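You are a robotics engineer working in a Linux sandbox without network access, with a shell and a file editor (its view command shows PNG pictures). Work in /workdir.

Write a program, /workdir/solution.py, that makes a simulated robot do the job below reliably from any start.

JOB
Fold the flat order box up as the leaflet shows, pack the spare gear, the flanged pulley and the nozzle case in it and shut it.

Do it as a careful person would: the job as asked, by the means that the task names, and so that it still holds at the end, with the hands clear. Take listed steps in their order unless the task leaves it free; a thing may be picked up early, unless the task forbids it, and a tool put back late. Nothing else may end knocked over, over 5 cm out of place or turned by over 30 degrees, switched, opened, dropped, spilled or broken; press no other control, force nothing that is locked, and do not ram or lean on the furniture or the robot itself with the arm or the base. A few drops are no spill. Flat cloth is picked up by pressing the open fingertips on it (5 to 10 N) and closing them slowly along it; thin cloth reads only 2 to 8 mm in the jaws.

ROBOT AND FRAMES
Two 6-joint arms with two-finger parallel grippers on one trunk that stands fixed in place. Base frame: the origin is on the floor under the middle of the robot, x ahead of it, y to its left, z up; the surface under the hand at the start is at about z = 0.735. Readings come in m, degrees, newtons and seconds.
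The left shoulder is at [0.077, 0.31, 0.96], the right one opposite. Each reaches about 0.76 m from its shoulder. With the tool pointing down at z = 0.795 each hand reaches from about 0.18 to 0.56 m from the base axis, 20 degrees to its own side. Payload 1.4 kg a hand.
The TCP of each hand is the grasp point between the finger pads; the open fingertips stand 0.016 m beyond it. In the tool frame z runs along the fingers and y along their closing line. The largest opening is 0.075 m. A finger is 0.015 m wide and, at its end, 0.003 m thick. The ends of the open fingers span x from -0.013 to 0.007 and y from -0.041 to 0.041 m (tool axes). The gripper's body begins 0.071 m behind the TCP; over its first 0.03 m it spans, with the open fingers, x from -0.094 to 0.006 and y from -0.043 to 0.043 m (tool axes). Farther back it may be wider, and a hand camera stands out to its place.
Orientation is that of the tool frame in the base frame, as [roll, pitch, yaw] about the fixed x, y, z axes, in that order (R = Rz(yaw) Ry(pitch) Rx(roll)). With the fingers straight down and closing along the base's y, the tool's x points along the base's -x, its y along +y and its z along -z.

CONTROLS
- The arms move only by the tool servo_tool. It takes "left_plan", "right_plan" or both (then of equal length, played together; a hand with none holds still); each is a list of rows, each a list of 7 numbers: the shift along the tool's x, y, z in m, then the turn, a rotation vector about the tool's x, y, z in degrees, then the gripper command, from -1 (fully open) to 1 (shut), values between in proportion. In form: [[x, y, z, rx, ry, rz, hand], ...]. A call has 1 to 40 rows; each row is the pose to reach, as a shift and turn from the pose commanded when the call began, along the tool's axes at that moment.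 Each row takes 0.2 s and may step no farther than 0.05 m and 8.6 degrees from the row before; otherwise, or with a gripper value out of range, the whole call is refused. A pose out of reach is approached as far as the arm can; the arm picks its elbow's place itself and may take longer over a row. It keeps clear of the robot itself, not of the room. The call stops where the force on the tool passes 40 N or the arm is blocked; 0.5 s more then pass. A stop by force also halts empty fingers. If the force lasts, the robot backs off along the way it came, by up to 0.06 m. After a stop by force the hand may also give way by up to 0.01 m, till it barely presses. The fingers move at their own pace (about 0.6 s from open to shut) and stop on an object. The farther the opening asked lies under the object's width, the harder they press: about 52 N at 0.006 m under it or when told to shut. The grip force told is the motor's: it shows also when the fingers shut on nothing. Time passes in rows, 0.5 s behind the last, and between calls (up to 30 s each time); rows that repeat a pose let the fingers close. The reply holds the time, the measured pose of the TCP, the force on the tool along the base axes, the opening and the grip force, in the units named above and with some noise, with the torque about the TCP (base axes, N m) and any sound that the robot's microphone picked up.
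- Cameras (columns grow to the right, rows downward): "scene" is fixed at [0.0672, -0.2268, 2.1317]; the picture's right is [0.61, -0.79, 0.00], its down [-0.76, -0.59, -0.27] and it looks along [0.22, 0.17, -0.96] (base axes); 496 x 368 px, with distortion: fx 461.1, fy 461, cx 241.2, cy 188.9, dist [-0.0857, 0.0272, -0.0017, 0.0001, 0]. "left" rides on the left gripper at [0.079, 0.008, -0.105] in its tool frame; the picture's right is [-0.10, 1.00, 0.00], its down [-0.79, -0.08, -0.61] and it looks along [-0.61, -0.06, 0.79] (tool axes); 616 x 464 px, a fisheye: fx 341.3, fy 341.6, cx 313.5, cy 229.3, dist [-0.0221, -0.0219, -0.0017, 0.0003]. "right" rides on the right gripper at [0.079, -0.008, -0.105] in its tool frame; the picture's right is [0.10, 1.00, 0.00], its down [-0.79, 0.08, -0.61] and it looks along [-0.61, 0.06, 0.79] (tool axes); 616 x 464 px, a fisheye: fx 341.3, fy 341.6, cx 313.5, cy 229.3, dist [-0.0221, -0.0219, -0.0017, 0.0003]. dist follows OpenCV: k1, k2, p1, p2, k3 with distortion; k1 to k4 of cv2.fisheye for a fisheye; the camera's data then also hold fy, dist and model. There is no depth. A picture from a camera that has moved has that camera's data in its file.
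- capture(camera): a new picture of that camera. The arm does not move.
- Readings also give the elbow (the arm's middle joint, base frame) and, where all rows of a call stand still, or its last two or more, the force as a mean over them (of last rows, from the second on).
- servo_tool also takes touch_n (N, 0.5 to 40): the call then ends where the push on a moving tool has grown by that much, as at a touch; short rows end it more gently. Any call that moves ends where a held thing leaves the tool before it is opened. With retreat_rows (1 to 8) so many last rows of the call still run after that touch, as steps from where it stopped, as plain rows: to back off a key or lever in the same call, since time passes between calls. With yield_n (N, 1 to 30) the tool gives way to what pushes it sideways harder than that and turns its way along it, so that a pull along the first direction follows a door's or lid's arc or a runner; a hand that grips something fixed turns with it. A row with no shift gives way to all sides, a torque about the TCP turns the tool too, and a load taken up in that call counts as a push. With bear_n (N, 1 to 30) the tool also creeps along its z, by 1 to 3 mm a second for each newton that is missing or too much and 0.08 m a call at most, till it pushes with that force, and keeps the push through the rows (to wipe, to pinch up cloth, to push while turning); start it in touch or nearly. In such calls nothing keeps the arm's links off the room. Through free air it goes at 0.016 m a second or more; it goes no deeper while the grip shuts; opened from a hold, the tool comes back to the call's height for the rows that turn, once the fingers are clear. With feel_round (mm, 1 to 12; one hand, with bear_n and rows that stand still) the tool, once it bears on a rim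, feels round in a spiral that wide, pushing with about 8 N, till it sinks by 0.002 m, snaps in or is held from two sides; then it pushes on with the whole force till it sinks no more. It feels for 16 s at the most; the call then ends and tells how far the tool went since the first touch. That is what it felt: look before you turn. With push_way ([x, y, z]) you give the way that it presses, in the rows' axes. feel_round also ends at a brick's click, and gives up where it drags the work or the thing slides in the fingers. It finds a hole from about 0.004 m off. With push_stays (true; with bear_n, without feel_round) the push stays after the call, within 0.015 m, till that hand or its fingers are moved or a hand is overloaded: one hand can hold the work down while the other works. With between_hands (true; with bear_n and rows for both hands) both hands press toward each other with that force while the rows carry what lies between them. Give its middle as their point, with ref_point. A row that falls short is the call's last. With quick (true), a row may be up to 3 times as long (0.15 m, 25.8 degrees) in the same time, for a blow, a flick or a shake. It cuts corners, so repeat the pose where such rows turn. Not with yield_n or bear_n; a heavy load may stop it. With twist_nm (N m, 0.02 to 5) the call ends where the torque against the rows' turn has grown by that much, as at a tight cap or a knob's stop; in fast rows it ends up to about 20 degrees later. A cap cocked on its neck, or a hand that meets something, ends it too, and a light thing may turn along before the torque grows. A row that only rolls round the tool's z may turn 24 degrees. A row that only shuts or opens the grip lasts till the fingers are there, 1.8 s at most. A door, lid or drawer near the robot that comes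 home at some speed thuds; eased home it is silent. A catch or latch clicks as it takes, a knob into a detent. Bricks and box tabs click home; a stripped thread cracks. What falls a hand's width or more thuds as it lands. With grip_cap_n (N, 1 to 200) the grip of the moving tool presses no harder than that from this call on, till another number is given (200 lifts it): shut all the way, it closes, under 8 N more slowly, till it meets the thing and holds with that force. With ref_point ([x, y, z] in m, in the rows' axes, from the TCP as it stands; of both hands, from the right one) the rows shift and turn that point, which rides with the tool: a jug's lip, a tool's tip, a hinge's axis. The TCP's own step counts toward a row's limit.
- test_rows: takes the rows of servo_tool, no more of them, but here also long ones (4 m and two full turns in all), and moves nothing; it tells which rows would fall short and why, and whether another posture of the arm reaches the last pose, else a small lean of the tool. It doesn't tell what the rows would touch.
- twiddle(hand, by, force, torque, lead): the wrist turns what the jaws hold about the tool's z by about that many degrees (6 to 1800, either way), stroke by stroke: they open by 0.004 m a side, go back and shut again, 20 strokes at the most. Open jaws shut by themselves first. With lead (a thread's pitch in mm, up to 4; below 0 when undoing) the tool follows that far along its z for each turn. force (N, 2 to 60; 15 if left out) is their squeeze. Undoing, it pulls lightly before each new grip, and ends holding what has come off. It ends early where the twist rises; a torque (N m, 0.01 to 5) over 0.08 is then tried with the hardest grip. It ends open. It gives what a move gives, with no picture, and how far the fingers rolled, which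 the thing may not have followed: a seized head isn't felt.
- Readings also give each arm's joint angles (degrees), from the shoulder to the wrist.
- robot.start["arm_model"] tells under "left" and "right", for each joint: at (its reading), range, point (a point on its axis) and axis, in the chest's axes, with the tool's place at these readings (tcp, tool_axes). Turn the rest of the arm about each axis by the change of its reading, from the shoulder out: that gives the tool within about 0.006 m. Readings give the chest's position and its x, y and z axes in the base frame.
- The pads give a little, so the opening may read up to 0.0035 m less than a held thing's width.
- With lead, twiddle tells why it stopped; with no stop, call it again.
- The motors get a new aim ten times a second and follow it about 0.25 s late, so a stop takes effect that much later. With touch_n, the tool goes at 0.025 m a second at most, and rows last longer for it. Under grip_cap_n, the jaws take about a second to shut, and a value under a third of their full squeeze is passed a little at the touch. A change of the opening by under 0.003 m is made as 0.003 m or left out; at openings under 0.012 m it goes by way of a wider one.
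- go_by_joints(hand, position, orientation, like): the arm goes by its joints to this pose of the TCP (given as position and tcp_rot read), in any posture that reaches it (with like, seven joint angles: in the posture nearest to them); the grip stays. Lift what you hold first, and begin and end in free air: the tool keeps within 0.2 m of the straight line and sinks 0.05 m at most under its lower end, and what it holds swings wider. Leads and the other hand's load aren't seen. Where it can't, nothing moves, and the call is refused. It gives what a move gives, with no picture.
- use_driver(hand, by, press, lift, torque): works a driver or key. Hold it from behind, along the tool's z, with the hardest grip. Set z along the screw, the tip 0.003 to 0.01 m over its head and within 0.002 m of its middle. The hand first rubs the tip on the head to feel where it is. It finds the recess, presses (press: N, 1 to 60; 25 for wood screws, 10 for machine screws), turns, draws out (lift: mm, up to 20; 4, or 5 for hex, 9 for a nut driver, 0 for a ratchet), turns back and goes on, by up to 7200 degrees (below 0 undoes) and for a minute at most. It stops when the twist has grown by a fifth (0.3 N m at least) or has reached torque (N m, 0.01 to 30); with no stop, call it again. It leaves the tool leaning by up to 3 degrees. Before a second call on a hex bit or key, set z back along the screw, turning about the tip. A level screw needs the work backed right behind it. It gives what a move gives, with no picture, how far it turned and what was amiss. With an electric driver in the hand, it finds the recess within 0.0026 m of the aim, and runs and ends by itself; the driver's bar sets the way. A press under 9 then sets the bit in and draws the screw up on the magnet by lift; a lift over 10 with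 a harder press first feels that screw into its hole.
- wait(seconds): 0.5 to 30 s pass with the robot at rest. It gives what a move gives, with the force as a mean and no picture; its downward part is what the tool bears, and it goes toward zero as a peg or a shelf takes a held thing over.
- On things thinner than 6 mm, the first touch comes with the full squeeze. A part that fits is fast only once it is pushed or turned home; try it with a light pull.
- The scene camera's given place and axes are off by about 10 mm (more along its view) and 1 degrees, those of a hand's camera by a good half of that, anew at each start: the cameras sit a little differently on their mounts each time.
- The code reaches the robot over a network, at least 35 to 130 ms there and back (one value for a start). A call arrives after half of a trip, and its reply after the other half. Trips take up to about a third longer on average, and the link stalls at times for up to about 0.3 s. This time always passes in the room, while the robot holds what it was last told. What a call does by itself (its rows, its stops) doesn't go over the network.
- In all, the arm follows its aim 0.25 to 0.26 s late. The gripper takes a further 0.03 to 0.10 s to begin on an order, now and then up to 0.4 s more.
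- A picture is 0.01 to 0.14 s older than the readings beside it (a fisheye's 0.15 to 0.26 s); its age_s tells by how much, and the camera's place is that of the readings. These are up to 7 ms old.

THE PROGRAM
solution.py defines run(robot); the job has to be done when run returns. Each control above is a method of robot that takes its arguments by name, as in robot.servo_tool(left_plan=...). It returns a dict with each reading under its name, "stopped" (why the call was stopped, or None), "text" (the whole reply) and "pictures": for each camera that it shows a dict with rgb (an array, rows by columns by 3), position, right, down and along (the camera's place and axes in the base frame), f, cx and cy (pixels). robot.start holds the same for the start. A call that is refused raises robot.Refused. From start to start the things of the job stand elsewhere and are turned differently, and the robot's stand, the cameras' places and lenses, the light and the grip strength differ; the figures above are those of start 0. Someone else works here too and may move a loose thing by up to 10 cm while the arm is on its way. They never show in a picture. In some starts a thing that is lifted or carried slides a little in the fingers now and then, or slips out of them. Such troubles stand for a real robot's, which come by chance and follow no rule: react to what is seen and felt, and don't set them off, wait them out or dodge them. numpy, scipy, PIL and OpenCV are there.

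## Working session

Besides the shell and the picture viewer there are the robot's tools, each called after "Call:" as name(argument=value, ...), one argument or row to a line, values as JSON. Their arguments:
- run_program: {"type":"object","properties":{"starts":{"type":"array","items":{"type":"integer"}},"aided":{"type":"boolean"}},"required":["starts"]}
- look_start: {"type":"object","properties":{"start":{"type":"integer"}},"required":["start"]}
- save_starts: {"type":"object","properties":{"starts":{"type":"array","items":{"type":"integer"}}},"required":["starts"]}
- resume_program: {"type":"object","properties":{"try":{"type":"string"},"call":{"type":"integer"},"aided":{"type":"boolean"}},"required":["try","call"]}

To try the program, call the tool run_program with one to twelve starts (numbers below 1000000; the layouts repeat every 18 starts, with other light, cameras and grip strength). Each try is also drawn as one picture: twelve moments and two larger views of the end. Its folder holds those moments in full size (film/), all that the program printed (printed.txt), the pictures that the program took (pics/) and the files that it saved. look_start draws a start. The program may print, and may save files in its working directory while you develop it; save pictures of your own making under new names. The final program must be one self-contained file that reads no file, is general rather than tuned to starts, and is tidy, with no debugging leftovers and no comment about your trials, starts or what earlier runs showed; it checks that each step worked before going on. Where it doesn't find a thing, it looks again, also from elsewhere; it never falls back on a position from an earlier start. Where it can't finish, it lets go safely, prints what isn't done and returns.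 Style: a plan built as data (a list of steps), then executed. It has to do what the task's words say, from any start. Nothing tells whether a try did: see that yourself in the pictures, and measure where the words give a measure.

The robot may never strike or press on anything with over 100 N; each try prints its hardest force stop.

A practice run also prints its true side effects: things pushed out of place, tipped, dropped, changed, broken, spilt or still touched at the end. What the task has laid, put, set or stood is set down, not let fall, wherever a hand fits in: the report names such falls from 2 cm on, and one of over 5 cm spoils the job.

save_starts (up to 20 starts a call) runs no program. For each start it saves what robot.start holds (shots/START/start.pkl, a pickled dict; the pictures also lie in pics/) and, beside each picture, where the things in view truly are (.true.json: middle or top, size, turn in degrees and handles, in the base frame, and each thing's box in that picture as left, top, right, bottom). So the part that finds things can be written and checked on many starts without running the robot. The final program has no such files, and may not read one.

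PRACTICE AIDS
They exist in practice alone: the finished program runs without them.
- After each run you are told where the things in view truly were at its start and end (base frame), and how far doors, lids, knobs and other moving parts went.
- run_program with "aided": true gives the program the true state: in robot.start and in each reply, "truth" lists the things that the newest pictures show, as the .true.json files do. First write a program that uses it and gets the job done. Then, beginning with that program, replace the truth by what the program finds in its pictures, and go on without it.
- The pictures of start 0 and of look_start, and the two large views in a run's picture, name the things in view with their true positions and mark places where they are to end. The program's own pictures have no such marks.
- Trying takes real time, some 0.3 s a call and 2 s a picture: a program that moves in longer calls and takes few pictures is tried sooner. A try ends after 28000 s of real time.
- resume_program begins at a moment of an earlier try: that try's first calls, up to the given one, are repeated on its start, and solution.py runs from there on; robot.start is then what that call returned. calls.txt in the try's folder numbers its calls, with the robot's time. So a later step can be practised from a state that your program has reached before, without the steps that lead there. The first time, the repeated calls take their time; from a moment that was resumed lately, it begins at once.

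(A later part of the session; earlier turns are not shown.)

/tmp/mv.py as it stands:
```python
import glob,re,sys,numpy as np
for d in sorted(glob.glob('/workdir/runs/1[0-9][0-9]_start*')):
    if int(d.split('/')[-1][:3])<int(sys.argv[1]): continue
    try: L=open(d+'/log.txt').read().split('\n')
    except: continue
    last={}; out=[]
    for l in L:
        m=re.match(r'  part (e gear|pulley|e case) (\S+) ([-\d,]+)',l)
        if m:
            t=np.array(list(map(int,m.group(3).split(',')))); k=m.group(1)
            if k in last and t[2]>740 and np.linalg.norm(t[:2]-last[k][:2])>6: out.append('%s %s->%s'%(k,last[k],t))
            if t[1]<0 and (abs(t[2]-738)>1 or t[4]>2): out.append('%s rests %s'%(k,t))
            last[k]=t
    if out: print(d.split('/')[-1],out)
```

Call:
run_program(
  starts=[100,137,1000,1001,2519,7006,12345,40411,100003,500008,777777,999998],
  aided=true,
)

```text
start 100: the program ran to its end; ended at 989 s after 435 calls; force stops 0; side effects: none; picture: runs/119_start100/film.png
truly, at the start (base frame, m): flat order box middle [0.48, -0.173, 0.736], turned 167.0 degrees; spare gear middle [0.409, 0.168, 0.754], turned -86.0 degrees; flat order box inside top [0.48, -0.174, 0.738], turned 167.0 degrees; flanged pulley middle [0.492, 0.174, 0.754], turned -86.0 degrees; nozzle case middle [0.575, 0.181, 0.754], turned -82.0 degrees; flat order box right front ear middle [0.39, -0.048, 0.736], turned to -0.0 degrees (shut 90.0, open 0.0); flat order box right side middle [0.367, -0.148, 0.736], turned to 0.0 degrees (shut 90.0, open 0.0); flat order box right back ear middle [0.346, -0.246, 0.736], turned to 0.0 degrees (shut 90.0, open 0.0); flat order box front wall middle [0.502, -0.074, 0.736], turned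 to -0.0 degrees (shut 90.0, open 0.0); flat order box wall top middle [0.508, -0.048, 0.736], turned to -0.0 degrees (shut 90.0, open 0.0); flat order box inner wall middle [0.514, -0.021, 0.736], turned to 0.0 degrees (shut 90.0, open 0.0); flat order box back wall middle [0.458, -0.271, 0.736], turned to -0.0 degrees (shut 90.0, open 0.0); flat order box right lid wing middle [0.334, -0.344, 0.736], turned to 0.0 degrees (shut 90.0, open 0.0); flat order box left front ear middle [0.615, -0.098, 0.736], turned to -0.0 degrees (shut 90.0, open 0.0); flat order box left side middle [0.593, -0.198, 0.736], turned to 0.0 degrees (shut 90.0, open 0.0); order board middle [0.487, 0.174, 0.74], turned -86.0 degrees
truly, at the end (base frame, m): flat order box inside top [0.396, -0.104, 0.738], turned 174.0 degrees; order board middle [0.487, 0.174, 0.74], turned -86.0 degrees; flat order box right back ear middle [0.324, -0.168, 0.761], turned to 89.5 degrees (shut 90.0, open 0.0); flat order box wall top middle [0.404, -0.029, 0.784], turned to 90.6 degrees (shut 90.0, open 0.0); flat order box back wall middle [0.387, -0.179, 0.761], turned to 87.6 degrees (shut 90.0, open 0.0); flat order box front wall middle [0.404, -0.026, 0.761], turned to 89.4 degrees (shut 90.0, open 0.0); flat order box inner wall middle [0.404, -0.033, 0.761], turned to 88.5 degrees (shut 90.0, open 0.0); flat order box lid middle [0.395, -0.109, 0.781], turned to 95.1 degrees (shut 90.0, open 0.0); flat order box right lid wing middle [0.308, -0.097, 0.763], turned to 88.6 degrees (shut 90.0, open 0.0); flat order box right side middle [0.305, -0.092, 0.761], turned to 89.7 degrees (shut 90.0, open 0.0); flat order box left side middle [0.487, -0.112, 0.761], turned to 89.7 degrees (shut 90.0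, open 0.0)
truly, parts that move: flat order box right front ear turns from 90 (shut) to 0 (open) degrees: -0 at the start, -42.7 to 156.9 on the way, 89.6 at the end; flat order box right side turns from 90 (shut) to 0 (open) degrees: 0 at the start, 0 to 153.1 on the way, 89.7 at the end; flat order box right back ear turns from 90 (shut) to 0 (open) degrees: 0 at the start, -43.1 to 158.9 on the way, 89.5 at the end; flat order box front wall turns from 90 (shut) to 0 (open) degrees: -0 at the start, -7.3 to 90.5 on the way, 89.4 at the end; flat order box wall top turns from 90 (shut) to 0 (open) degrees: -0 at the start, -0.2 to 98.4 on the way, 90.6 at the end; flat order box inner wall turns from 90 (shut) to 0 (open) degrees: 0 at the start, -0.3 to 111.3 on the way, 88.5 at the end; flat order box back wall turns from 90 (shut) to 0 (open) degrees: -0 at the start, -0.2 to 90.5 on the way, 87.6 at the end; flat order box right lid wing turns from 90 (shut) to 0 (open) degrees: 0 at the start, 0 to 161.3 on the way, 88.6 at the end

start 137: the program ran to its end; ended at 985 s after 442 calls; force stops 0; side effects: none; picture: runs/119_start137/film.png
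truly, at the start (base frame, m): flat order box middle [0.47, -0.181, 0.736], turned 169.0 degrees; spare gear middle [0.398, 0.122, 0.754], turned -77.0 degrees; flat order box inside top [0.47, -0.182, 0.738], turned 169.0 degrees; flanged pulley middle [0.479, 0.14, 0.754], turned -77.0 degrees; nozzle case middle [0.56, 0.158, 0.754], turned -73.0 degrees; order board middle [0.474, 0.139, 0.74], turned -77.0 degrees; flat order box right side middle [0.356, -0.159, 0.736], turned to 0.0 degrees (shut 90.0, open 0.0); flat order box right back ear middle [0.338, -0.258, 0.736], turned to 0.0 degrees (shut 90.0, open 0.0); flat order box right front ear middle [0.375, -0.059, 0.736], turned to -0.0 degrees (shut 90.0, open 0.0); flat order box back wall middle [0.452, -0.28, 0.736], turned to -0.0 degrees (shut 90.0, open 0.0); flat order box inner wall middle [0.499, -0.028, 0.736], turned to 0.0 degrees (shut 90.0, open 0.0); flat order box right lid wing middle [0.33, -0.357, 0.736], turned to 0.0 degrees (shut 90.0, open 0.0); flat order box front wall middle [0.489, -0.082, 0.736], turned to -0.0 degrees (shut 90.0, open 0.0); flat order box wall top middle [0.494, -0.055, 0.736], turned to -0.0 degrees (shut 90.0, open 0.0); flat order box lid middle [0.434, -0.373, 0.736], turned to 0.0 degrees (shut 90.0, open 0.0); flat order box left side middle [0.584, -0.202, 0.736], turned to 0.0 degrees (shut 90.0, open 0.0)
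truly, at the end (base frame, m): flat order box inside top [0.411, -0.092, 0.738], turned 174.0 degrees; order board middle [0.474, 0.139, 0.74], turned -77.0 degrees; flat order box wall top middle [0.419, -0.018, 0.784], turned to 90.8 degrees (shut 90.0, open 0.0); flat order box front wall middle [0.419, -0.014, 0.761], turned to 89.4 degrees (shut 90.0, open 0.0); flat order box right back ear middle [0.34, -0.157, 0.761], turned to 89.4 degrees (shut 90.0, open 0.0); flat order box inner wall middle [0.418, -0.021, 0.761], turned to 88.4 degrees (shut 90.0, open 0.0); flat order box lid flap middle [0.418, -0.026, 0.76], turned to 85.1 degrees (shut 90.0, open 0.0); flat order box back wall middle [0.403, -0.168, 0.761], turned to 87.5 degrees (shut 90.0, open 0.0); flat order box right side middle [0.32, -0.082, 0.761], turned to 89.6 degrees (shut 90.0, open 0.0); flat order box right lid wing middle [0.326, -0.087, 0.763], turned to 93.8 degrees (shut 90.0, open 0.0); flat order box lid middle [0.411, -0.098, 0.782], turned to 94.6 degrees (shut 90.0, open 0.0); flat order box left lid wing middle [0.497, -0.104, 0.763], turned to 92.3 degrees (shut 90.0, open 0.0)
truly, parts that move: flat order box right side turns from 90 (shut) to 0 (open) degrees: 0 at the start, 0 to 147.8 on the way, 89.6 at the end; flat order box right back ear turns from 90 (shut) to 0 (open) degrees: 0 at the start, -24.1 to 158.8 on the way, 89.4 at the end; flat order box right front ear turns from 90 (shut) to 0 (open) degrees: -0 at the start, -23.9 to 157 on the way, 89.6 at the end; flat order box back wall turns from 90 (shut) to 0 (open) degrees: -0 at the start, -0.4 to 90.5 on the way, 87.5 at the end; flat order box inner wall turns from 90 (shut) to 0 (open) degrees: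 0 at the start, -1.1 to 110.9 on the way, 88.4 at the end; flat order box right lid wing turns from 90 (shut) to 0 (open) degrees: 0 at the start, 0 to 172 on the way, 93.8 at the end; flat order box front wall turns from 90 (shut) to 0 (open) degrees: -0 at the start, -7.1 to 91.4 on the way, 89.4 at the end; flat order box wall top turns from 90 (shut) to 0 (open) degrees: -0 at the start, -0.2 to 98.8 on the way, 90.8 at the end

start 1000: the program ran to its end; ended at 1156 s after 500 calls; force stops 1, the hardest at 40 N; side effects: none; picture: runs/119_start1000/film.png
truly, at the start (base frame, m): flat order box middle [0.48, -0.173, 0.736], turned 167.0 degrees; spare gear middle [0.41, 0.168, 0.754], turned -86.0 degrees; flat order box inside top [0.48, -0.174, 0.738], turned 167.0 degrees; flanged pulley middle [0.492, 0.174, 0.754], turned -86.0 degrees; nozzle case middle [0.575, 0.18, 0.754], turned -82.0 degrees; flat order box right side middle [0.367, -0.148, 0.736], turned to 0.0 degrees (shut 90.0, open 0.0); flat order box right front ear middle [0.39, -0.048, 0.736], turned to -0.0 degrees (shut 90.0, open 0.0); flat order box right back ear middle [0.346, -0.246, 0.736], turned to 0.0 degrees (shut 90.0, open 0.0); order board middle [0.487, 0.174, 0.74], turned -86.0 degrees; flat order box front wall middle [0.502, -0.074, 0.736], turned to -0.0 degrees (shut 90.0, open 0.0); flat order box wall top middle [0.508, -0.048, 0.736], turned to -0.0 degrees (shut 90.0, open 0.0); flat order box right lid wing middle [0.334, -0.345, 0.736], turned to 0.0 degrees (shut 90.0, open 0.0); flat order box back wall middle [0.458, -0.271, 0.736], turned to -0.0 degrees (shut 90.0, open 0.0); flat order box inner wall middle [0.514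, -0.021, 0.736], turned to 0.0 degrees (shut 90.0, open 0.0); flat order box lid middle [0.438, -0.364, 0.736], turned to 0.0 degrees (shut 90.0, open 0.0); flat order box left side middle [0.593, -0.198, 0.736], turned to 0.0 degrees (shut 90.0, open 0.0)
truly, at the end (base frame, m): flat order box inside top [0.397, -0.101, 0.738], turned 175.0 degrees; order board middle [0.487, 0.174, 0.74], turned -86.0 degrees; flat order box wall top middle [0.404, -0.026, 0.785], turned to 89.3 degrees (shut 90.0, open 0.0); flat order box right back ear middle [0.327, -0.167, 0.761], turned to 89.4 degrees (shut 90.0, open 0.0); flat order box front wall middle [0.404, -0.023, 0.761], turned to 89.4 degrees (shut 90.0, open 0.0); flat order box back wall middle [0.391, -0.177, 0.761], turned to 87.5 degrees (shut 90.0, open 0.0); flat order box inner wall middle [0.403, -0.03, 0.761], turned to 89.9 degrees (shut 90.0, open 0.0); flat order box lid flap middle [0.403, -0.034, 0.761], turned to 85.5 degrees (shut 90.0, open 0.0); flat order box right lid wing middle [0.312, -0.097, 0.764], turned to 94.3 degrees (shut 90.0, open 0.0); flat order box lid middle [0.397, -0.106, 0.782], turned to 94.2 degrees (shut 90.0, open 0.0); flat order box right side middle [0.306, -0.092, 0.761], turned to 89.6 degrees (shut 90.0, open 0.0); flat order box left lid wing middle [0.482, -0.111, 0.764], turned to 94.5 degrees (shut 90.0, open 0.0)
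truly, parts that move: flat order box right side turns from 90 (shut) to 0 (open) degrees: 0 at the start, 0 to 153.3 on the way, 89.6 at the end; flat order box right front ear turns from 90 (shut) to 0 (open) degrees: -0 at the start, -43.6 to 156.7 on the way, 89.6 at the end; flat order box right back ear turns from 90 (shut) to 0 (open) degrees: 0 at the start, -44 to 159.1 on the way, 89.4 at the end; flat order box front wall turns from 90 (shut) to 0 (open) degrees: -0 at the start, -2.7 to 90.5 on the way, 89.4 at the end; flat order box wall top turns from 90 (shut) to 0 (open) degrees: -0 at the start, -0.2 to 98.3 on the way, 89.3 at the end; flat order box right lid wing turns from 90 (shut) to 0 (open) degrees: 0 at the start, 0 to 172 on the way, 94.3 at the end; flat order box back wall turns from 90 (shut) to 0 (open) degrees: -0 at the start, -0.9 to 90.5 on the way, 87.5 at the end; flat order box inner wall turns from 90 (shut) to 0 (open) degrees: 0 at the start, -1.4 to 110.7 on the way, 89.9 at the end

start 1001: the program ran to its end; ended at 1005 s after 458 calls; force stops 0; side effects: none; picture: runs/119_start1001/film.png
truly, at the start (base frame, m): flat order box middle [0.47, -0.181, 0.736], turned 169.0 degrees; spare gear middle [0.398, 0.122, 0.754], turned -77.0 degrees; flat order box inside top [0.47, -0.182, 0.738], turned 169.0 degrees; flanged pulley middle [0.479, 0.14, 0.754], turned -77.0 degrees; nozzle case middle [0.56, 0.158, 0.754], turned -73.0 degrees; flat order box right side middle [0.356, -0.159, 0.736], turned to 0.0 degrees (shut 90.0, open 0.0); flat order box right front ear middle [0.375, -0.059, 0.736], turned to -0.0 degrees (shut 90.0, open 0.0); flat order box right back ear middle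 [0.338, -0.258, 0.736], turned to 0.0 degrees (shut 90.0, open 0.0); flat order box front wall middle [0.489, -0.082, 0.736], turned to -0.0 degrees (shut 90.0, open 0.0); flat order box back wall middle [0.452, -0.28, 0.736], turned to -0.0 degrees (shut 90.0, open 0.0); flat order box wall top middle [0.494, -0.055, 0.736], turned to -0.0 degrees (shut 90.0, open 0.0); flat order box right lid wing middle [0.33, -0.357, 0.736], turned to 0.0 degrees (shut 90.0, open 0.0); flat order box inner wall middle [0.499, -0.028, 0.736], turned to 0.0 degrees (shut 90.0, open 0.0); flat order box lid middle [0.434, -0.373, 0.736], turned to 0.0 degrees (shut 90.0, open 0.0); flat order box left side middle [0.584, -0.202, 0.736], turned to 0.0 degrees (shut 90.0, open 0.0); flat order box left front ear middle [0.603, -0.101, 0.736], turned to -0.0 degrees (shut 90.0, open 0.0)
truly, at the end (base frame, m): flat order box inside top [0.41, -0.104, 0.738], turned 173.0 degrees; order board middle [0.474, 0.139, 0.74], turned -77.0 degrees; flat order box right back ear middle [0.337, -0.168, 0.761], turned to 89.4 degrees (shut 90.0, open 0.0); flat order box back wall middle [0.401, -0.179, 0.761], turned to 87.5 degrees (shut 90.0, open 0.0); flat order box wall top middle [0.418, -0.029, 0.784], turned to 90.8 degrees (shut 90.0, open 0.0); flat order box front wall middle [0.419, -0.026, 0.761], turned to 89.4 degrees (shut 90.0, open 0.0); flat order box inner wall middle [0.418, -0.033, 0.761], turned to 88.4 degrees (shut 90.0, open 0.0); flat order box lid flap middle [0.417, -0.038, 0.76], turned to 85.3 degrees (shut 90.0, open 0.0); flat order box lid middle [0.409, -0.109, 0.782], turned to 94.4 degrees (shut 90.0, open 0.0); flat order box right lid wing middle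 [0.323, -0.097, 0.764], turned to 89.4 degrees (shut 90.0, open 0.0); flat order box right side middle [0.319, -0.092, 0.761], turned to 89.5 degrees (shut 90.0, open 0.0); flat order box left side middle [0.501, -0.113, 0.761], turned to 89.5 degrees (shut 90.0, open 0.0)
truly, parts that move: flat order box right side turns from 90 (shut) to 0 (open) degrees: 0 at the start, 0 to 152.5 on the way, 89.5 at the end; flat order box right front ear turns from 90 (shut) to 0 (open) degrees: -0 at the start, -40.7 to 157.1 on the way, 89.6 at the end; flat order box right back ear turns from 90 (shut) to 0 (open) degrees: 0 at the start, -41.1 to 158.7 on the way, 89.4 at the end; flat order box front wall turns from 90 (shut) to 0 (open) degrees: -0 at the start, -11 to 91 on the way, 89.4 at the end; flat order box back wall turns from 90 (shut) to 0 (open) degrees: -0 at the start, -0.9 to 90.5 on the way, 87.5 at the end; flat order box wall top turns from 90 (shut) to 0 (open) degrees: -0 at the start, -0.2 to 98.3 on the way, 90.8 at the end; flat order box right lid wing turns from 90 (shut) to 0 (open) degrees: 0 at the start, 0 to 165.4 on the way, 89.4 at the end; flat order box inner wall turns from 90 (shut) to 0 (open) degrees: 0 at the start, -0.5 to 111.9 on the way, 88.4 at the end

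start 2519: the program ran to its end; ended at 1109 s after 483 calls; force stops 0; side effects: none; picture: runs/119_start2519/film.png
truly, at the start (base frame, m): flat order box middle [0.455, -0.176, 0.736], turned 153.0 degrees; spare gear middle [0.396, 0.193, 0.754], turned -107.0 degrees; flat order box inside top [0.454, -0.178, 0.738], turned 153.0 degrees; flanged pulley middle [0.476, 0.169, 0.754], turned -107.0 degrees; nozzle case middle [0.555, 0.145, 0.754], turned -103.0 degrees; flat order box right side middle [0.352, -0.125, 0.736], turned to 0.0 degrees (shut 90.0, open 0.0); flat order box right back ear middle [0.307, -0.214, 0.736], turned to 0.0 degrees (shut 90.0, open 0.0); flat order box right front ear middle [0.398, -0.033, 0.736], turned to -0.0 degrees (shut 90.0, open 0.0); order board middle [0.471, 0.17, 0.74], turned -107.0 degrees; flat order box back wall middle [0.41, -0.267, 0.736], turned to -0.0 degrees (shut 90.0, open 0.0); flat order box right lid wing middle [0.272, -0.308, 0.736], turned to 0.0 degrees (shut 90.0, open 0.0); flat order box front wall middle [0.5, -0.086, 0.736], turned to -0.0 degrees (shut 90.0, open 0.0); flat order box lid middle [0.367, -0.352, 0.736], turned to 0.0 degrees (shut 90.0, open 0.0); flat order box wall top middle [0.512, -0.062, 0.736], turned to -0.0 degrees (shut 90.0, open 0.0); flat order box inner wall middle [0.524, -0.038, 0.736], turned to 0.0 degrees (shut 90.0, open 0.0); flat order box left side middle [0.559, -0.228, 0.736], turned to 0.0 degrees (shut 90.0, open 0.0)
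truly, at the end (base frame, m): flat order box inside top [0.413, -0.101, 0.738], turned 174.0 degrees; order board middle [0.471, 0.17, 0.74], turned -107.0 degrees; flat order box right back ear middle [0.342, -0.166, 0.761], turned to 89.4 degrees (shut 90.0, open 0.0); flat order box wall top middle [0.421, -0.026, 0.785], turned to 90.6 degrees (shut 90.0, open 0.0); flat order box back wall middle [0.406, -0.177, 0.761], turned to 87.6 degrees (shut 90.0, open 0.0); flat order box front wall middle [0.421, -0.023, 0.761], turned to 89.4 degrees (shut 90.0, open 0.0); flat order box inner wall middle [0.421, -0.03, 0.761], turned to 88.6 degrees (shut 90.0, open 0.0); flat order box lid flap middle [0.42, -0.035, 0.759], turned to 84.9 degrees (shut 90.0, open 0.0); flat order box lid middle [0.413, -0.106, 0.782], turned to 94.8 degrees (shut 90.0, open 0.0); flat order box right lid wing middle [0.327, -0.095, 0.763], turned to 93.3 degrees (shut 90.0, open 0.0); flat order box right side middle [0.322, -0.09, 0.761], turned to 89.6 degrees (shut 90.0, open 0.0); flat order box left lid wing middle [0.498, -0.113, 0.763], turned to 93.6 degrees (shut 90.0, open 0.0); flat order box left side middle [0.505, -0.109, 0.761], turned to 89.8 degrees (shut 90.0, open 0.0)
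truly, parts that move: flat order box right side turns from 90 (shut) to 0 (open) degrees: 0 at the start, 0 to 146.3 on the way, 89.6 at the end; flat order box right back ear turns from 90 (shut) to 0 (open) degrees: 0 at the start, -19.7 to 158.7 on the way, 89.4 at the end; flat order box right front ear turns from 90 (shut) to 0 (open) degrees: -0 at the start, -19.5 to 157.4 on the way, 89.6 at the end; flat order box back wall turns from 90 (shut) to 0 (open) degrees: -0 at the start, -1.1 to 90.5 on the way, 87.6 at the end; flat order box right lid wing turns from 90 (shut) to 0 (open) degrees: 0 at the start, 0 to 172 on the way, 93.3 at the end; flat order box front wall turns from 90 (shut) to 0 (open) degrees: -0 at the start, -8.8 to 91.4 on the way, 89.4 at the end; flat order box lid turns from 90 (shut) to 0 (open) degrees: 0 at the start, -0.4 to 94.8 on the way, 94.8 at the end; flat order box wall top turns from 90 (shut) to 0 (open) degrees: -0 at the start, -0.2 to 98.9 on the way, 90.6 at the end

start 7006: the program ran to its end; ended at 1132 s after 489 calls; force stops 1, the hardest at 40 N; side effects: none; picture: runs/119_start7006/film.png
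truly, at the start (base frame, m): flat order box middle [0.455, -0.156, 0.736], turned 155.0 degrees; spare gear middle [0.437, 0.139, 0.754], turned -94.0 degrees; flat order box inside top [0.454, -0.158, 0.738], turned 155.0 degrees; flanged pulley middle [0.52, 0.133, 0.754], turned -94.0 degrees; nozzle case middle [0.602, 0.127, 0.754], turned -90.0 degrees; flat order box right back ear middle [0.308, -0.198, 0.736], turned to 0.0 degrees (shut 90.0, open 0.0); flat order box right side middle [0.35, -0.107, 0.736], turned to 0.0 degrees (shut 90.0, open 0.0); flat order box right lid wing middle [0.274, -0.292, 0.736], turned to 0.0 degrees (shut 90.0, open 0.0); flat order box back wall middle [0.412, -0.248, 0.736], turned to -0.0 degrees (shut 90.0, open 0.0); flat order box right front ear middle [0.394, -0.015, 0.736], turned to -0.0 degrees (shut 90.0, open 0.0); flat order box lid middle [0.371, -0.334, 0.736], turned to 0.0 degrees (shut 90.0, open 0.0); flat order box front wall middle [0.498, -0.065, 0.736], turned to -0.0 degrees (shut 90.0, open 0.0); flat order box wall top middle [0.509, -0.041, 0.736], turned to -0.0 degrees (shut 90.0, open 0.0); flat order box lid flap middle [0.332, -0.416, 0.736], turned to 0.0 degrees (shut 90.0, open 0.0); flat order box left back ear middle [0.516, -0.296, 0.736], turned to 0.0 degrees (shut 90.0, open 0.0); flat order box inner wall middle [0.521, -0.016, 0.736], turned to 0.0 degrees (shut 90.0, open 0.0)
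truly, at the end (base frame, m): flat order box inside top [0.399, -0.105, 0.738], turned 172.0 degrees; order board middle [0.515, 0.134, 0.74], turned -94.0 degrees; flat order box wall top middle [0.409, -0.031, 0.784], turned to 91.0 degrees (shut 90.0, open 0.0); flat order box right back ear middle [0.325, -0.168, 0.761], turned to 89.4 degrees (shut 90.0, open 0.0); flat order box front wall middle [0.409, -0.027, 0.761], turned to 89.4 degrees (shut 90.0, open 0.0); flat order box back wall middle [0.389, -0.18, 0.761], turned to 87.5 degrees (shut 90.0, open 0.0); flat order box inner wall middle [0.408, -0.034, 0.761], turned to 88.1 degrees (shut 90.0, open 0.0); flat order box lid flap middle [0.408, -0.039, 0.76], turned to 85.3 degrees (shut 90.0, open 0.0); flat order box lid middle [0.398, -0.11, 0.782], turned to 94.4 degrees (shut 90.0, open 0.0); flat order box right lid wing middle [0.314, -0.097, 0.764], turned to 94.2 degrees (shut 90.0, open 0.0); flat order box right side middle [0.308, -0.091, 0.761], turned to 89.5 degrees (shut 90.0, open 0.0); flat order box left lid wing middle [0.484, -0.119, 0.764], turned to 93.7 degrees (shut 90.0, open 0.0); flat order box left side middle [0.49, -0.116, 0.761], turned to 89.6 degrees (shut 90.0, open 0.0)
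truly, parts that move: flat order box right back ear turns from 90 (shut) to 0 (open) degrees: 0 at the start, -34.9 to 158.8 on the way, 89.4 at the end; flat order box right side turns from 90 (shut) to 0 (open) degrees: 0 at the start, 0 to 151 on the way, 89.5 at the end; flat order box right lid wing turns from 90 (shut) to 0 (open) degrees: 0 at the start, 0 to 172 on the way, 94.2 at the end; flat order box back wall turns from 90 (shut) to 0 (open) degrees: -0 at the start, -0.6 to 90.5 on the way, 87.5 at the end; flat order box right front ear turns from 90 (shut) to 0 (open) degrees: -0 at the start, -34.5 to 156.3 on the way, 89.6 at the end; flat order box lid turns from 90 (shut) to 0 (open) degrees: 0 at the start, -0.4 to 94.4 on the way, 94.4 at the end; flat order box front wall turns from 90 (shut) to 0 (open) degrees: -0 at the start, -8.9 to 91.4 on the way, 89.4 at the end; flat order box wall top turns from 90 (shut) to 0 (open) degrees: -0 at the start, -0.1 to 98.5 on the way, 91 at the end

start 12345: the program ran to its end; ended at 1029 s after 473 calls; force stops 0; side effects: none; picture: runs/119_start12345/film.png
truly, at the start (base frame, m): flat order box middle [0.471, -0.177, 0.736], turned 166.0 degrees; spare gear middle [0.408, 0.197, 0.754], turned -119.0 degrees; flat order box inside top [0.47, -0.179, 0.738], turned 166.0 degrees; flanged pulley middle [0.48, 0.157, 0.754], turned -119.0 degrees; nozzle case middle [0.553, 0.116, 0.754], turned -115.0 degrees; order board middle [0.476, 0.159, 0.74], turned -119.0 degrees; flat order box right side middle [0.359, -0.149, 0.736], turned to 0.0 degrees (shut 90.0, open 0.0); flat order box right back ear middle [0.334, -0.246, 0.736], turned to 0.0 degrees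 (shut 90.0, open 0.0); flat order box right front ear middle [0.384, -0.05, 0.736], turned to -0.0 degrees (shut 90.0, open 0.0); flat order box back wall middle [0.446, -0.275, 0.736], turned to -0.0 degrees (shut 90.0, open 0.0); flat order box right lid wing middle [0.319, -0.344, 0.736], turned to 0.0 degrees (shut 90.0, open 0.0); flat order box front wall middle [0.496, -0.08, 0.736], turned to -0.0 degrees (shut 90.0, open 0.0); flat order box inner wall middle [0.509, -0.027, 0.736], turned to 0.0 degrees (shut 90.0, open 0.0); flat order box wall top middle [0.503, -0.053, 0.736], turned to -0.0 degrees (shut 90.0, open 0.0); flat order box lid middle [0.422, -0.368, 0.736], turned to 0.0 degrees (shut 90.0, open 0.0); flat order box left side middle [0.583, -0.206, 0.736], turned to 0.0 degrees (shut 90.0, open 0.0)
truly, at the end (base frame, m): flat order box middle [0.398, -0.105, 0.736], turned 173.0 degrees; flat order box inside top [0.398, -0.106, 0.738], turned 173.0 degrees; order board middle [0.476, 0.159, 0.74], turned -119.0 degrees; flat order box right back ear middle [0.325, -0.169, 0.761], turned to 89.5 degrees (shut 90.0, open 0.0); flat order box wall top middle [0.407, -0.032, 0.785], turned to 88.4 degrees (shut 90.0, open 0.0); flat order box back wall middle [0.388, -0.182, 0.761], turned to 87.5 degrees (shut 90.0, open 0.0); flat order box front wall middle [0.408, -0.028, 0.761], turned to 89.4 degrees (shut 90.0, open 0.0); flat order box inner wall middle [0.407, -0.035, 0.761], turned to 90.7 degrees (shut 90.0, open 0.0); flat order box lid flap middle [0.406, -0.04, 0.759], turned to 85.0 degrees (shut 90.0, open 0.0); flat order box lid middle [0.397, -0.112, 0.782], turned to 94.6 degrees (shut 90.0, open 0.0); flat order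 box right lid wing middle [0.311, -0.098, 0.763], turned to 90.8 degrees (shut 90.0, open 0.0); flat order box right side middle [0.307, -0.093, 0.761], turned to 89.6 degrees (shut 90.0, open 0.0); flat order box left side middle [0.489, -0.116, 0.761], turned to 89.6 degrees (shut 90.0, open 0.0)
truly, parts that move: flat order box right side turns from 90 (shut) to 0 (open) degrees: 0 at the start, 0 to 154.1 on the way, 89.6 at the end; flat order box right back ear turns from 90 (shut) to 0 (open) degrees: 0 at the start, -46.4 to 159 on the way, 89.5 at the end; flat order box right front ear turns from 90 (shut) to 0 (open) degrees: -0 at the start, -46 to 157.1 on the way, 89.6 at the end; flat order box back wall turns from 90 (shut) to 0 (open) degrees: -0 at the start, -0.3 to 90.5 on the way, 87.5 at the end; flat order box right lid wing turns from 90 (shut) to 0 (open) degrees: 0 at the start, 0 to 172 on the way, 90.8 at the end; flat order box front wall turns from 90 (shut) to 0 (open) degrees: -0 at the start, -7 to 90.6 on the way, 89.4 at the end; flat order box inner wall turns from 90 (shut) to 0 (open) degrees: 0 at the start, -0.1 to 111.3 on the way, 90.7 at the end; flat order box wall top turns from 90 (shut) to 0 (open) degrees: -0 at the start, -0.2 to 98.5 on the way, 88.4 at the end

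start 40411: the program ran to its end; ended at 980 s after 439 calls; force stops 0; side effects: none; picture: runs/119_start40411/film.png
truly, at the start (base frame, m): flat order box middle [0.484, -0.169, 0.736], turned 158.0 degrees; spare gear middle [0.429, 0.148, 0.754], turned -92.0 degrees; flat order box inside top [0.484, -0.171, 0.738], turned 158.0 degrees; flanged pulley middle [0.512, 0.145, 0.754], turned -92.0 degrees; nozzle case middle [0.595, 0.142, 0.754], turned -88.0 degrees; flat order box right side middle [0.377, -0.126, 0.736], turned to 0.0 degrees (shut 90.0, open 0.0); flat order box right back ear middle [0.34, -0.219, 0.736], turned to 0.0 degrees (shut 90.0, open 0.0); flat order box right front ear middle [0.416, -0.031, 0.736], turned to -0.0 degrees (shut 90.0, open 0.0); flat order box right lid wing middle [0.312, -0.315, 0.736], turned to 0.0 degrees (shut 90.0, open 0.0); flat order box back wall middle [0.447, -0.263, 0.736], turned to -0.0 degrees (shut 90.0, open 0.0); flat order box front wall middle [0.522, -0.076, 0.736], turned to -0.0 degrees (shut 90.0, open 0.0); flat order box lid middle [0.411, -0.351, 0.736], turned to 0.0 degrees (shut 90.0, open 0.0); flat order box wall top middle [0.532, -0.05, 0.736], turned to -0.0 degrees (shut 90.0, open 0.0); flat order box inner wall middle [0.542, -0.025, 0.736], turned to 0.0 degrees (shut 90.0, open 0.0); flat order box left side middle [0.592, -0.213, 0.736], turned to 0.0 degrees (shut 90.0, open 0.0); flat order box left back ear middle [0.554, -0.305, 0.736], turned to 0.0 degrees (shut 90.0, open 0.0)
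truly, at the end (base frame, m): flat order box inside top [0.407, -0.107, 0.738], turned 174.0 degrees; order board middle [0.507, 0.145, 0.74], turned -92.0 degrees; flat order box right back ear middle [0.335, -0.172, 0.761], turned to 89.4 degrees (shut 90.0, open 0.0); flat order box back wall middle [0.399, -0.183, 0.761], turned to 87.5 degrees (shut 90.0, open 0.0); flat order box wall top middle [0.414, -0.033, 0.785], turned to 89.5 degrees (shut 90.0, open 0.0); flat order box front wall middle [0.414, -0.029, 0.761], turned to 89.4 degrees (shut 90.0, open 0.0); flat order box inner wall middle [0.414, -0.036, 0.761], turned to 89.7 degrees (shut 90.0, open 0.0); flat order box lid flap middle [0.413, -0.041, 0.76], turned to 85.3 degrees (shut 90.0, open 0.0); flat order box right lid wing middle [0.319, -0.102, 0.764], turned to 89.0 degrees (shut 90.0, open 0.0); flat order box lid middle [0.406, -0.113, 0.782], turned to 94.4 degrees (shut 90.0, open 0.0); flat order box right side middle [0.316, -0.097, 0.761], turned to 89.5 degrees (shut 90.0, open 0.0); flat order box left side middle [0.498, -0.115, 0.761], turned to 89.6 degrees (shut 90.0, open 0.0)
truly, parts that move: flat order box right side turns from 90 (shut) to 0 (open) degrees: 0 at the start, 0 to 152.3 on the way, 89.5 at the end; flat order box right back ear turns from 90 (shut) to 0 (open) degrees: 0 at the start, -40.3 to 158.7 on the way, 89.4 at the end; flat order box right front ear turns from 90 (shut) to 0 (open) degrees: -0 at the start, -39.9 to 157.2 on the way, 89.6 at the end; flat order box right lid wing turns from 90 (shut) to 0 (open) degrees: 0 at the start, 0 to 163.6 on the way, 89 at the end; flat order box back wall turns from 90 (shut) to 0 (open) degrees: -0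 at the start, -0.5 to 90.5 on the way, 87.5 at the end; flat order box front wall turns from 90 (shut) to 0 (open) degrees: -0 at the start, -5.5 to 90.6 on the way, 89.4 at the end; flat order box lid turns from 90 (shut) to 0 (open) degrees: 0 at the start, -0.4 to 94.4 on the way, 94.4 at the end; flat order box wall top turns from 90 (shut) to 0 (open) degrees: -0 at the start, -0.2 to 98.4 on the way, 89.5 at the end

start 100003: the program ran to its end; ended at 1032 s after 469 calls; force stops 0; side effects: none; picture: runs/119_start100003/film.png
truly, at the start (base frame, m): flat order box middle [0.487, -0.176, 0.736], turned -174.0 degrees; spare gear middle [0.397, 0.159, 0.754], turned -102.0 degrees; flat order box inside top [0.487, -0.178, 0.738], turned -174.0 degrees; flanged pulley middle [0.478, 0.142, 0.754], turned -102.0 degrees; nozzle case middle [0.559, 0.125, 0.754], turned -98.0 degrees; flat order box right front ear middle [0.362, -0.086, 0.736], turned to -0.0 degrees (shut 90.0, open 0.0); flat order box right side middle [0.372, -0.188, 0.736], turned to 0.0 degrees (shut 90.0, open 0.0); flat order box front wall middle [0.477, -0.076, 0.736], turned to -0.0 degrees (shut 90.0, open 0.0); flat order box wall top middle [0.474, -0.049, 0.736], turned to -0.0 degrees (shut 90.0, open 0.0); flat order box right back ear middle [0.382, -0.288, 0.736], turned to 0.0 degrees (shut 90.0, open 0.0); flat order box inner wall middle [0.471, -0.022, 0.736], turned to 0.0 degrees (shut 90.0, open 0.0); flat order box back wall middle [0.497, -0.277, 0.736], turned to -0.0 degrees (shut 90.0, open 0.0); flat order box right lid wing middle [0.402, -0.385, 0.736], turned to 0.0 degrees (shut 90.0, open 0.0); flat order box left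 front ear middle [0.592, -0.063, 0.736], turned to -0.0 degrees (shut 90.0, open 0.0); flat order box left side middle [0.602, -0.165, 0.736], turned to 0.0 degrees (shut 90.0, open 0.0); order board middle [0.473, 0.143, 0.74], turned -102.0 degrees
truly, at the end (base frame, m): flat order box inside top [0.403, -0.099, 0.738], turned 174.0 degrees; order board middle [0.473, 0.143, 0.74], turned -102.0 degrees; flat order box wall top middle [0.41, -0.024, 0.784], turned to 91.0 degrees (shut 90.0, open 0.0); flat order box right back ear middle [0.331, -0.163, 0.761], turned to 89.4 degrees (shut 90.0, open 0.0); flat order box front wall middle [0.411, -0.02, 0.761], turned to 89.4 degrees (shut 90.0, open 0.0); flat order box back wall middle [0.395, -0.174, 0.761], turned to 87.5 degrees (shut 90.0, open 0.0); flat order box inner wall middle [0.41, -0.028, 0.761], turned to 88.2 degrees (shut 90.0, open 0.0); flat order box lid flap middle [0.41, -0.032, 0.76], turned to 85.1 degrees (shut 90.0, open 0.0); flat order box right side middle [0.312, -0.087, 0.761], turned to 89.7 degrees (shut 90.0, open 0.0); flat order box right lid wing middle [0.317, -0.093, 0.763], turned to 94.4 degrees (shut 90.0, open 0.0); flat order box lid middle [0.402, -0.104, 0.782], turned to 94.6 degrees (shut 90.0, open 0.0); flat order box left lid wing middle [0.488, -0.11, 0.763], turned to 94.4 degrees (shut 90.0, open 0.0)
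truly, parts that move: flat order box right front ear turns from 90 (shut) to 0 (open) degrees: -0 at the start, -31.7 to 156.9 on the way, 89.6 at the end; flat order box right side turns from 90 (shut) to 0 (open) degrees: 0 at the start, 0 to 150.2 on the way, 89.7 at the end; flat order box front wall turns from 90 (shut) to 0 (open) degrees: -0 at the start, -12 to 90.5 on the way, 89.4 at the end; flat order box wall top turns from 90 (shut) to 0 (open) degrees: -0 at the start, -0.2 to 98.4 on the way, 91 at the end; flat order box right back ear turns from 90 (shut) to 0 (open) degrees: 0 at the start, -32 to 158.9 on the way, 89.4 at the end; flat order box inner wall turns from 90 (shut) to 0 (open) degrees: 0 at the start, -0.4 to 110.4 on the way, 88.2 at the end; flat order box back wall turns from 90 (shut) to 0 (open) degrees: -0 at the start, -0.9 to 90.5 on the way, 87.5 at the end; flat order box right lid wing turns from 90 (shut) to 0 (open) degrees: 0 at the start, 0 to 172 on the way, 94.4 at the end

start 500008: the program ran to its end; ended at 1120 s after 480 calls; force stops 0; side effects: none; picture: runs/119_start500008/film.png
truly, at the start (base frame, m): flat order box middle [0.455, -0.156, 0.736], turned 155.0 degrees; spare gear middle [0.437, 0.139, 0.754], turned -94.0 degrees; flat order box inside top [0.454, -0.158, 0.738], turned 155.0 degrees; flanged pulley middle [0.52, 0.133, 0.754], turned -94.0 degrees; nozzle case middle [0.602, 0.127, 0.754], turned -90.0 degrees; flat order box right side middle [0.35, -0.107, 0.736], turned to 0.0 degrees (shut 90.0, open 0.0); flat order box right back ear middle [0.308, -0.198, 0.736], turned to 0.0 degrees (shut 90.0, open 0.0); flat order box back wall middle [0.412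, -0.248, 0.736], turned to -0.0 degrees (shut 90.0, open 0.0); flat order box right lid wing middle [0.274, -0.292, 0.736], turned to 0.0 degrees (shut 90.0, open 0.0); flat order box right front ear middle [0.394, -0.015, 0.736], turned to -0.0 degrees (shut 90.0, open 0.0); flat order box lid middle [0.371, -0.334, 0.736], turned to 0.0 degrees (shut 90.0, open 0.0); flat order box front wall middle [0.498, -0.065, 0.736], turned to -0.0 degrees (shut 90.0, open 0.0); flat order box wall top middle [0.509, -0.041, 0.736], turned to -0.0 degrees (shut 90.0, open 0.0); flat order box left side middle [0.559, -0.206, 0.736], turned to 0.0 degrees (shut 90.0, open 0.0); flat order box left back ear middle [0.516, -0.296, 0.736], turned to 0.0 degrees (shut 90.0, open 0.0); flat order box inner wall middle [0.521, -0.016, 0.736], turned to 0.0 degrees (shut 90.0, open 0.0)
truly, at the end (base frame, m): flat order box middle [0.402, -0.101, 0.736], turned 172.0 degrees; flat order box inside top [0.402, -0.102, 0.738], turned 172.0 degrees; order board middle [0.515, 0.134, 0.74], turned -94.0 degrees; flat order box wall top middle [0.412, -0.028, 0.784], turned to 91.7 degrees (shut 90.0, open 0.0); flat order box front wall middle [0.413, -0.025, 0.761], turned to 89.4 degrees (shut 90.0, open 0.0); flat order box right back ear middle [0.328, -0.164, 0.761], turned to 89.4 degrees (shut 90.0, open 0.0); flat order box inner wall middle [0.412, -0.032, 0.761], turned to 87.5 degrees (shut 90.0, open 0.0); flat order box back wall middle [0.392, -0.178, 0.761], turned to 87.6 degrees (shut 90.0, open 0.0); flat order box lid flap middle [0.411, -0.036, 0.759], turned to 84.8 degrees (shut 90.0, open 0.0); flat order box right side middle [0.312, -0.088, 0.761], turned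 to 89.7 degrees (shut 90.0, open 0.0); flat order box right lid wing middle [0.317, -0.094, 0.763], turned to 94.3 degrees (shut 90.0, open 0.0); flat order box lid middle [0.401, -0.108, 0.781], turned to 94.9 degrees (shut 90.0, open 0.0); flat order box left lid wing middle [0.486, -0.117, 0.763], turned to 94.7 degrees (shut 90.0, open 0.0)
truly, parts that move: flat order box right side turns from 90 (shut) to 0 (open) degrees: 0 at the start, 0 to 150.8 on the way, 89.7 at the end; flat order box right back ear turns from 90 (shut) to 0 (open) degrees: 0 at the start, -34.2 to 159.3 on the way, 89.4 at the end; flat order box back wall turns from 90 (shut) to 0 (open) degrees: -0 at the start, -0.5 to 90.5 on the way, 87.6 at the end; flat order box right lid wing turns from 90 (shut) to 0 (open) degrees: 0 at the start, 0 to 172 on the way, 94.3 at the end; flat order box right front ear turns from 90 (shut) to 0 (open) degrees: -0 at the start, -33.8 to 156.9 on the way, 89.6 at the end; flat order box lid turns from 90 (shut) to 0 (open) degrees: 0 at the start, -0.4 to 94.9 on the way, 94.9 at the end; flat order box front wall turns from 90 (shut) to 0 (open) degrees: -0 at the start, -10.7 to 91.4 on the way, 89.4 at the end; flat order box wall top turns from 90 (shut) to 0 (open) degrees: -0 at the start, -0.2 to 98.9 on the way, 91.7 at the end

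start 777777: the program ran to its end; ended at 992 s after 442 calls; force stops 0; side effects: none; picture: runs/119_start777777/film.png
truly, at the start (base frame, m): flat order box middle [0.471, -0.177, 0.736], turned 166.0 degrees; spare gear middle [0.408, 0.197, 0.754], turned -119.0 degrees; flat order box inside top [0.47, -0.179, 0.738], turned 166.0 degrees; flanged pulley middle [0.48, 0.157, 0.754], turned -119.0 degrees; nozzle case middle [0.553, 0.116, 0.754], turned -115.0 degrees; flat order box right side middle [0.359, -0.149, 0.736], turned to 0.0 degrees (shut 90.0, open 0.0); flat order box right back ear middle [0.334, -0.246, 0.736], turned to 0.0 degrees (shut 90.0, open 0.0); flat order box right front ear middle [0.384, -0.05, 0.736], turned to -0.0 degrees (shut 90.0, open 0.0); flat order box right lid wing middle [0.319, -0.344, 0.736], turned to 0.0 degrees (shut 90.0, open 0.0); flat order box back wall middle [0.446, -0.275, 0.736], turned to -0.0 degrees (shut 90.0, open 0.0); flat order box front wall middle [0.496, -0.08, 0.736], turned to -0.0 degrees (shut 90.0, open 0.0); flat order box wall top middle [0.503, -0.053, 0.736], turned to -0.0 degrees (shut 90.0, open 0.0); flat order box lid middle [0.422, -0.368, 0.736], turned to 0.0 degrees (shut 90.0, open 0.0); flat order box inner wall middle [0.509, -0.027, 0.736], turned to 0.0 degrees (shut 90.0, open 0.0); flat order box left side middle [0.583, -0.206, 0.736], turned to 0.0 degrees (shut 90.0, open 0.0); flat order box left back ear middle [0.558, -0.303, 0.736], turned to 0.0 degrees (shut 90.0, open 0.0)
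truly, at the end (base frame, m): flat order box middle [0.403, -0.105, 0.736], turned 174.0 degrees; flat order box inside top [0.403, -0.107, 0.738], turned 174.0 degrees; order board middle [0.476, 0.159, 0.74], turned -119.0 degrees; flat order box right back ear middle [0.331, -0.171, 0.761], turned to 89.5 degrees (shut 90.0, open 0.0); flat order box wall top middle [0.411, -0.032, 0.785], turned to 89.3 degrees (shut 90.0, open 0.0); flat order box back wall middle [0.395, -0.182, 0.761], turned to 87.5 degrees (shut 90.0, open 0.0); flat order box front wall middle [0.411, -0.029, 0.761], turned to 89.4 degrees (shut 90.0, open 0.0); flat order box inner wall middle [0.41, -0.036, 0.761], turned to 89.8 degrees (shut 90.0, open 0.0); flat order box lid flap middle [0.41, -0.04, 0.76], turned to 85.2 degrees (shut 90.0, open 0.0); flat order box right lid wing middle [0.318, -0.101, 0.764], turned to 95.5 degrees (shut 90.0, open 0.0); flat order box lid middle [0.402, -0.112, 0.782], turned to 94.5 degrees (shut 90.0, open 0.0); flat order box right side middle [0.312, -0.096, 0.761], turned to 89.6 degrees (shut 90.0, open 0.0); flat order box left side middle [0.494, -0.115, 0.761], turned to 89.6 degrees (shut 90.0, open 0.0)
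truly, parts that move: flat order box right side turns from 90 (shut) to 0 (open) degrees: 0 at the start, 0 to 153.5 on the way, 89.6 at the end; flat order box right back ear turns from 90 (shut) to 0 (open) degrees: 0 at the start, -44.5 to 159.2 on the way, 89.5 at the end; flat order box right front ear turns from 90 (shut) to 0 (open) degrees: -0 at the start, -44.1 to 157 on the way, 89.6 at the end; flat order box right lid wing turns from 90 (shut) to 0 (open) degrees: 0 at the start, 0 to 172 on the way, 95.5 at the end; flat order box back wall turns from 90 (shut) to 0 (open) degrees: -0 at the start, -0.6 to 90.5 on the way, 87.5 at the end; flat order box front wall turns from 90 (shut) to 0 (open) degrees: -0 at the start, -4.9 to 91.1 on the way, 89.4 at the end; flat order box wall top turns from 90 (shut) to 0 (open) degrees: -0 at the start, -0.2 to 98.7 on the way, 89.3 at the end; flat order box lid turns from 90 (shut) to 0 (open) degrees: 0 at the start, -0.4 to 94.5 on the way, 94.5 at the end

start 999998: the program ran to its end; ended at 978 s after 437 calls; force stops 0; side effects: none; picture: runs/119_start999998/film.png
truly, at the start (base frame, m): flat order box middle [0.46, -0.178, 0.736], turned -176.0 degrees; spare gear middle [0.404, 0.126, 0.754], turned -80.0 degrees; flat order box inside top [0.46, -0.18, 0.738], turned -176.0 degrees; flanged pulley middle [0.486, 0.141, 0.754], turned -80.0 degrees; nozzle case middle [0.567, 0.155, 0.754], turned -76.0 degrees; flat order box right side middle [0.345, -0.187, 0.736], turned to 0.0 degrees (shut 90.0, open 0.0); flat order box right front ear middle [0.338, -0.084, 0.736], turned to -0.0 degrees (shut 90.0, open 0.0); flat order box front wall middle [0.453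, -0.078, 0.736], turned to -0.0 degrees (shut 90.0, open 0.0); flat order box right back ear middle [0.352, -0.286, 0.736], turned to 0.0 degrees (shut 90.0, open 0.0); flat order box wall top middle [0.451, -0.051, 0.736], turned to -0.0 degrees (shut 90.0, open 0.0); flat order box back wall middle [0.467, -0.279, 0.736], turned to -0.0 degrees (shut 90.0, open 0.0); flat order box inner wall middle [0.449, -0.024, 0.736], turned to 0.0 degrees (shut 90.0, open 0.0); flat order box left side middle [0.576, -0.17, 0.736], turned to 0.0 degrees (shut 90.0, open 0.0); flat order box right lid wing middle [0.369, -0.385, 0.736], turned to 0.0 degrees (shut 90.0, open 0.0); flat order box left front ear middle [0.568, -0.068, 0.736], turned to -0.0 degrees (shut 90.0, open 0.0); order board middle [0.481, 0.14, 0.74], turned -80.0 degrees
truly, at the end (base frame, m): flat order box inside top [0.396, -0.102, 0.738], turned 174.0 degrees; order board middle [0.481, 0.14, 0.74], turned -80.0 degrees; flat order box right back ear middle [0.324, -0.167, 0.761], turned to 89.4 degrees (shut 90.0, open 0.0); flat order box wall top middle [0.403, -0.027, 0.785], turned to 90.3 degrees (shut 90.0, open 0.0); flat order box back wall middle [0.388, -0.177, 0.761], turned to 87.4 degrees (shut 90.0, open 0.0); flat order box front wall middle [0.404, -0.024, 0.761], turned to 89.4 degrees (shut 90.0, open 0.0); flat order box inner wall middle [0.403, -0.031, 0.761], turned to 88.9 degrees (shut 90.0, open 0.0); flat order box lid flap middle [0.402, -0.035, 0.762], turned to 86.1 degrees (shut 90.0, open 0.0); flat order box right lid wing middle [0.308, -0.096, 0.765], turned to 88.3 degrees (shut 90.0, open 0.0); flat order box lid middle [0.395, -0.107, 0.783], turned to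 93.6 degrees (shut 90.0, open 0.0); flat order box right side middle [0.305, -0.091, 0.761], turned to 89.4 degrees (shut 90.0, open 0.0); flat order box left side middle [0.487, -0.109, 0.761], turned to 89.4 degrees (shut 90.0, open 0.0)
truly, parts that move: flat order box right side turns from 90 (shut) to 0 (open) degrees: 0 at the start, 0 to 147.9 on the way, 89.4 at the end; flat order box right front ear turns from 90 (shut) to 0 (open) degrees: -0 at the start, -24.3 to 156.8 on the way, 89.6 at the end; flat order box front wall turns from 90 (shut) to 0 (open) degrees: -0 at the start, -9.9 to 91.5 on the way, 89.4 at the end; flat order box right back ear turns from 90 (shut) to 0 (open) degrees: 0 at the start, -24.5 to 158.8 on the way, 89.4 at the end; flat order box wall top turns from 90 (shut) to 0 (open) degrees: -0 at the start, -0.2 to 98.5 on the way, 90.3 at the end; flat order box back wall turns from 90 (shut) to 0 (open) degrees: -0 at the start, -0.7 to 90.5 on the way, 87.4 at the end; flat order box inner wall turns from 90 (shut) to 0 (open) degrees: 0 at the start, -0.3 to 110.8 on the way, 88.9 at the end; flat order box left side turns from 90 (shut) to 0 (open) degrees: 0 at the start, 0 to 147.3 on the way, 89.4 at the end
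```

```bash
cd /workdir; for d in runs/119_start*; do s=${d##*start}; echo "$s: $(python3 lg.py 119 $s | grep -o '<[^>]*>\|[?][lr][0-9]*[^ ]*' | cut -c1-60| tr '\n' ' ' | cut -c1-420)"; done; python3 /tmp/mv.py 119; grep -h "!!" runs/119*/full.txt | sed 's/[0-9.]\+/N/g' | cut -c1-110 | sort | uniq -c | sort -rn | head
```

```text
100: <LEFT []> 
1000: <RECOVER ['a move was stopped: stopped in row 1 (right hand) <LEFT []> 
100003: <RECOVER ['a move fell short']> ?r332.74 <LEFT []> 
1001: ?r293.72 <LEFT []> 
12345: ?l346.77 <LEFT []> 
137: <LEFT []> 
2519: <LEFT []> 
40411: <LEFT []> 
500008: ?l141.77 <RECOVER ['a move was stopped: stopped in row 9 (left hand): <RECOVER ['the spare gear has moved']> <LEFT []> 
7006: <RECOVER ['a move was stopped: stopped in row 1 (right hand) <RECOVER ['a move was stopped: stopped in row 9 (left hand): <LEFT []> 
777777: <LEFT []> 
999998: ?r292.74 <LEFT []> 
119_start1000 ['e gear [410 168 746  94   0]->[439 175 746  99   0]']
119_start500008 ['e gear [437 139 746  86   0]->[458 110 746  84   0]']
     12    !! heard: click, click
      7    !! stopped in row N (left hand): the held thing left the tool; the commanded pose is now the measured one
      2    !! stopped in row N (right hand): the force on the tool passed its limit at N N (the readings are from afte
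      2    !! stopped in row N (left hand): the arm was blocked (hand on something outside); the commanded pose is now
      1    !! right hand out of reach, approached as far as the arm can: row N (row N: the arm would meet the robot's 
```

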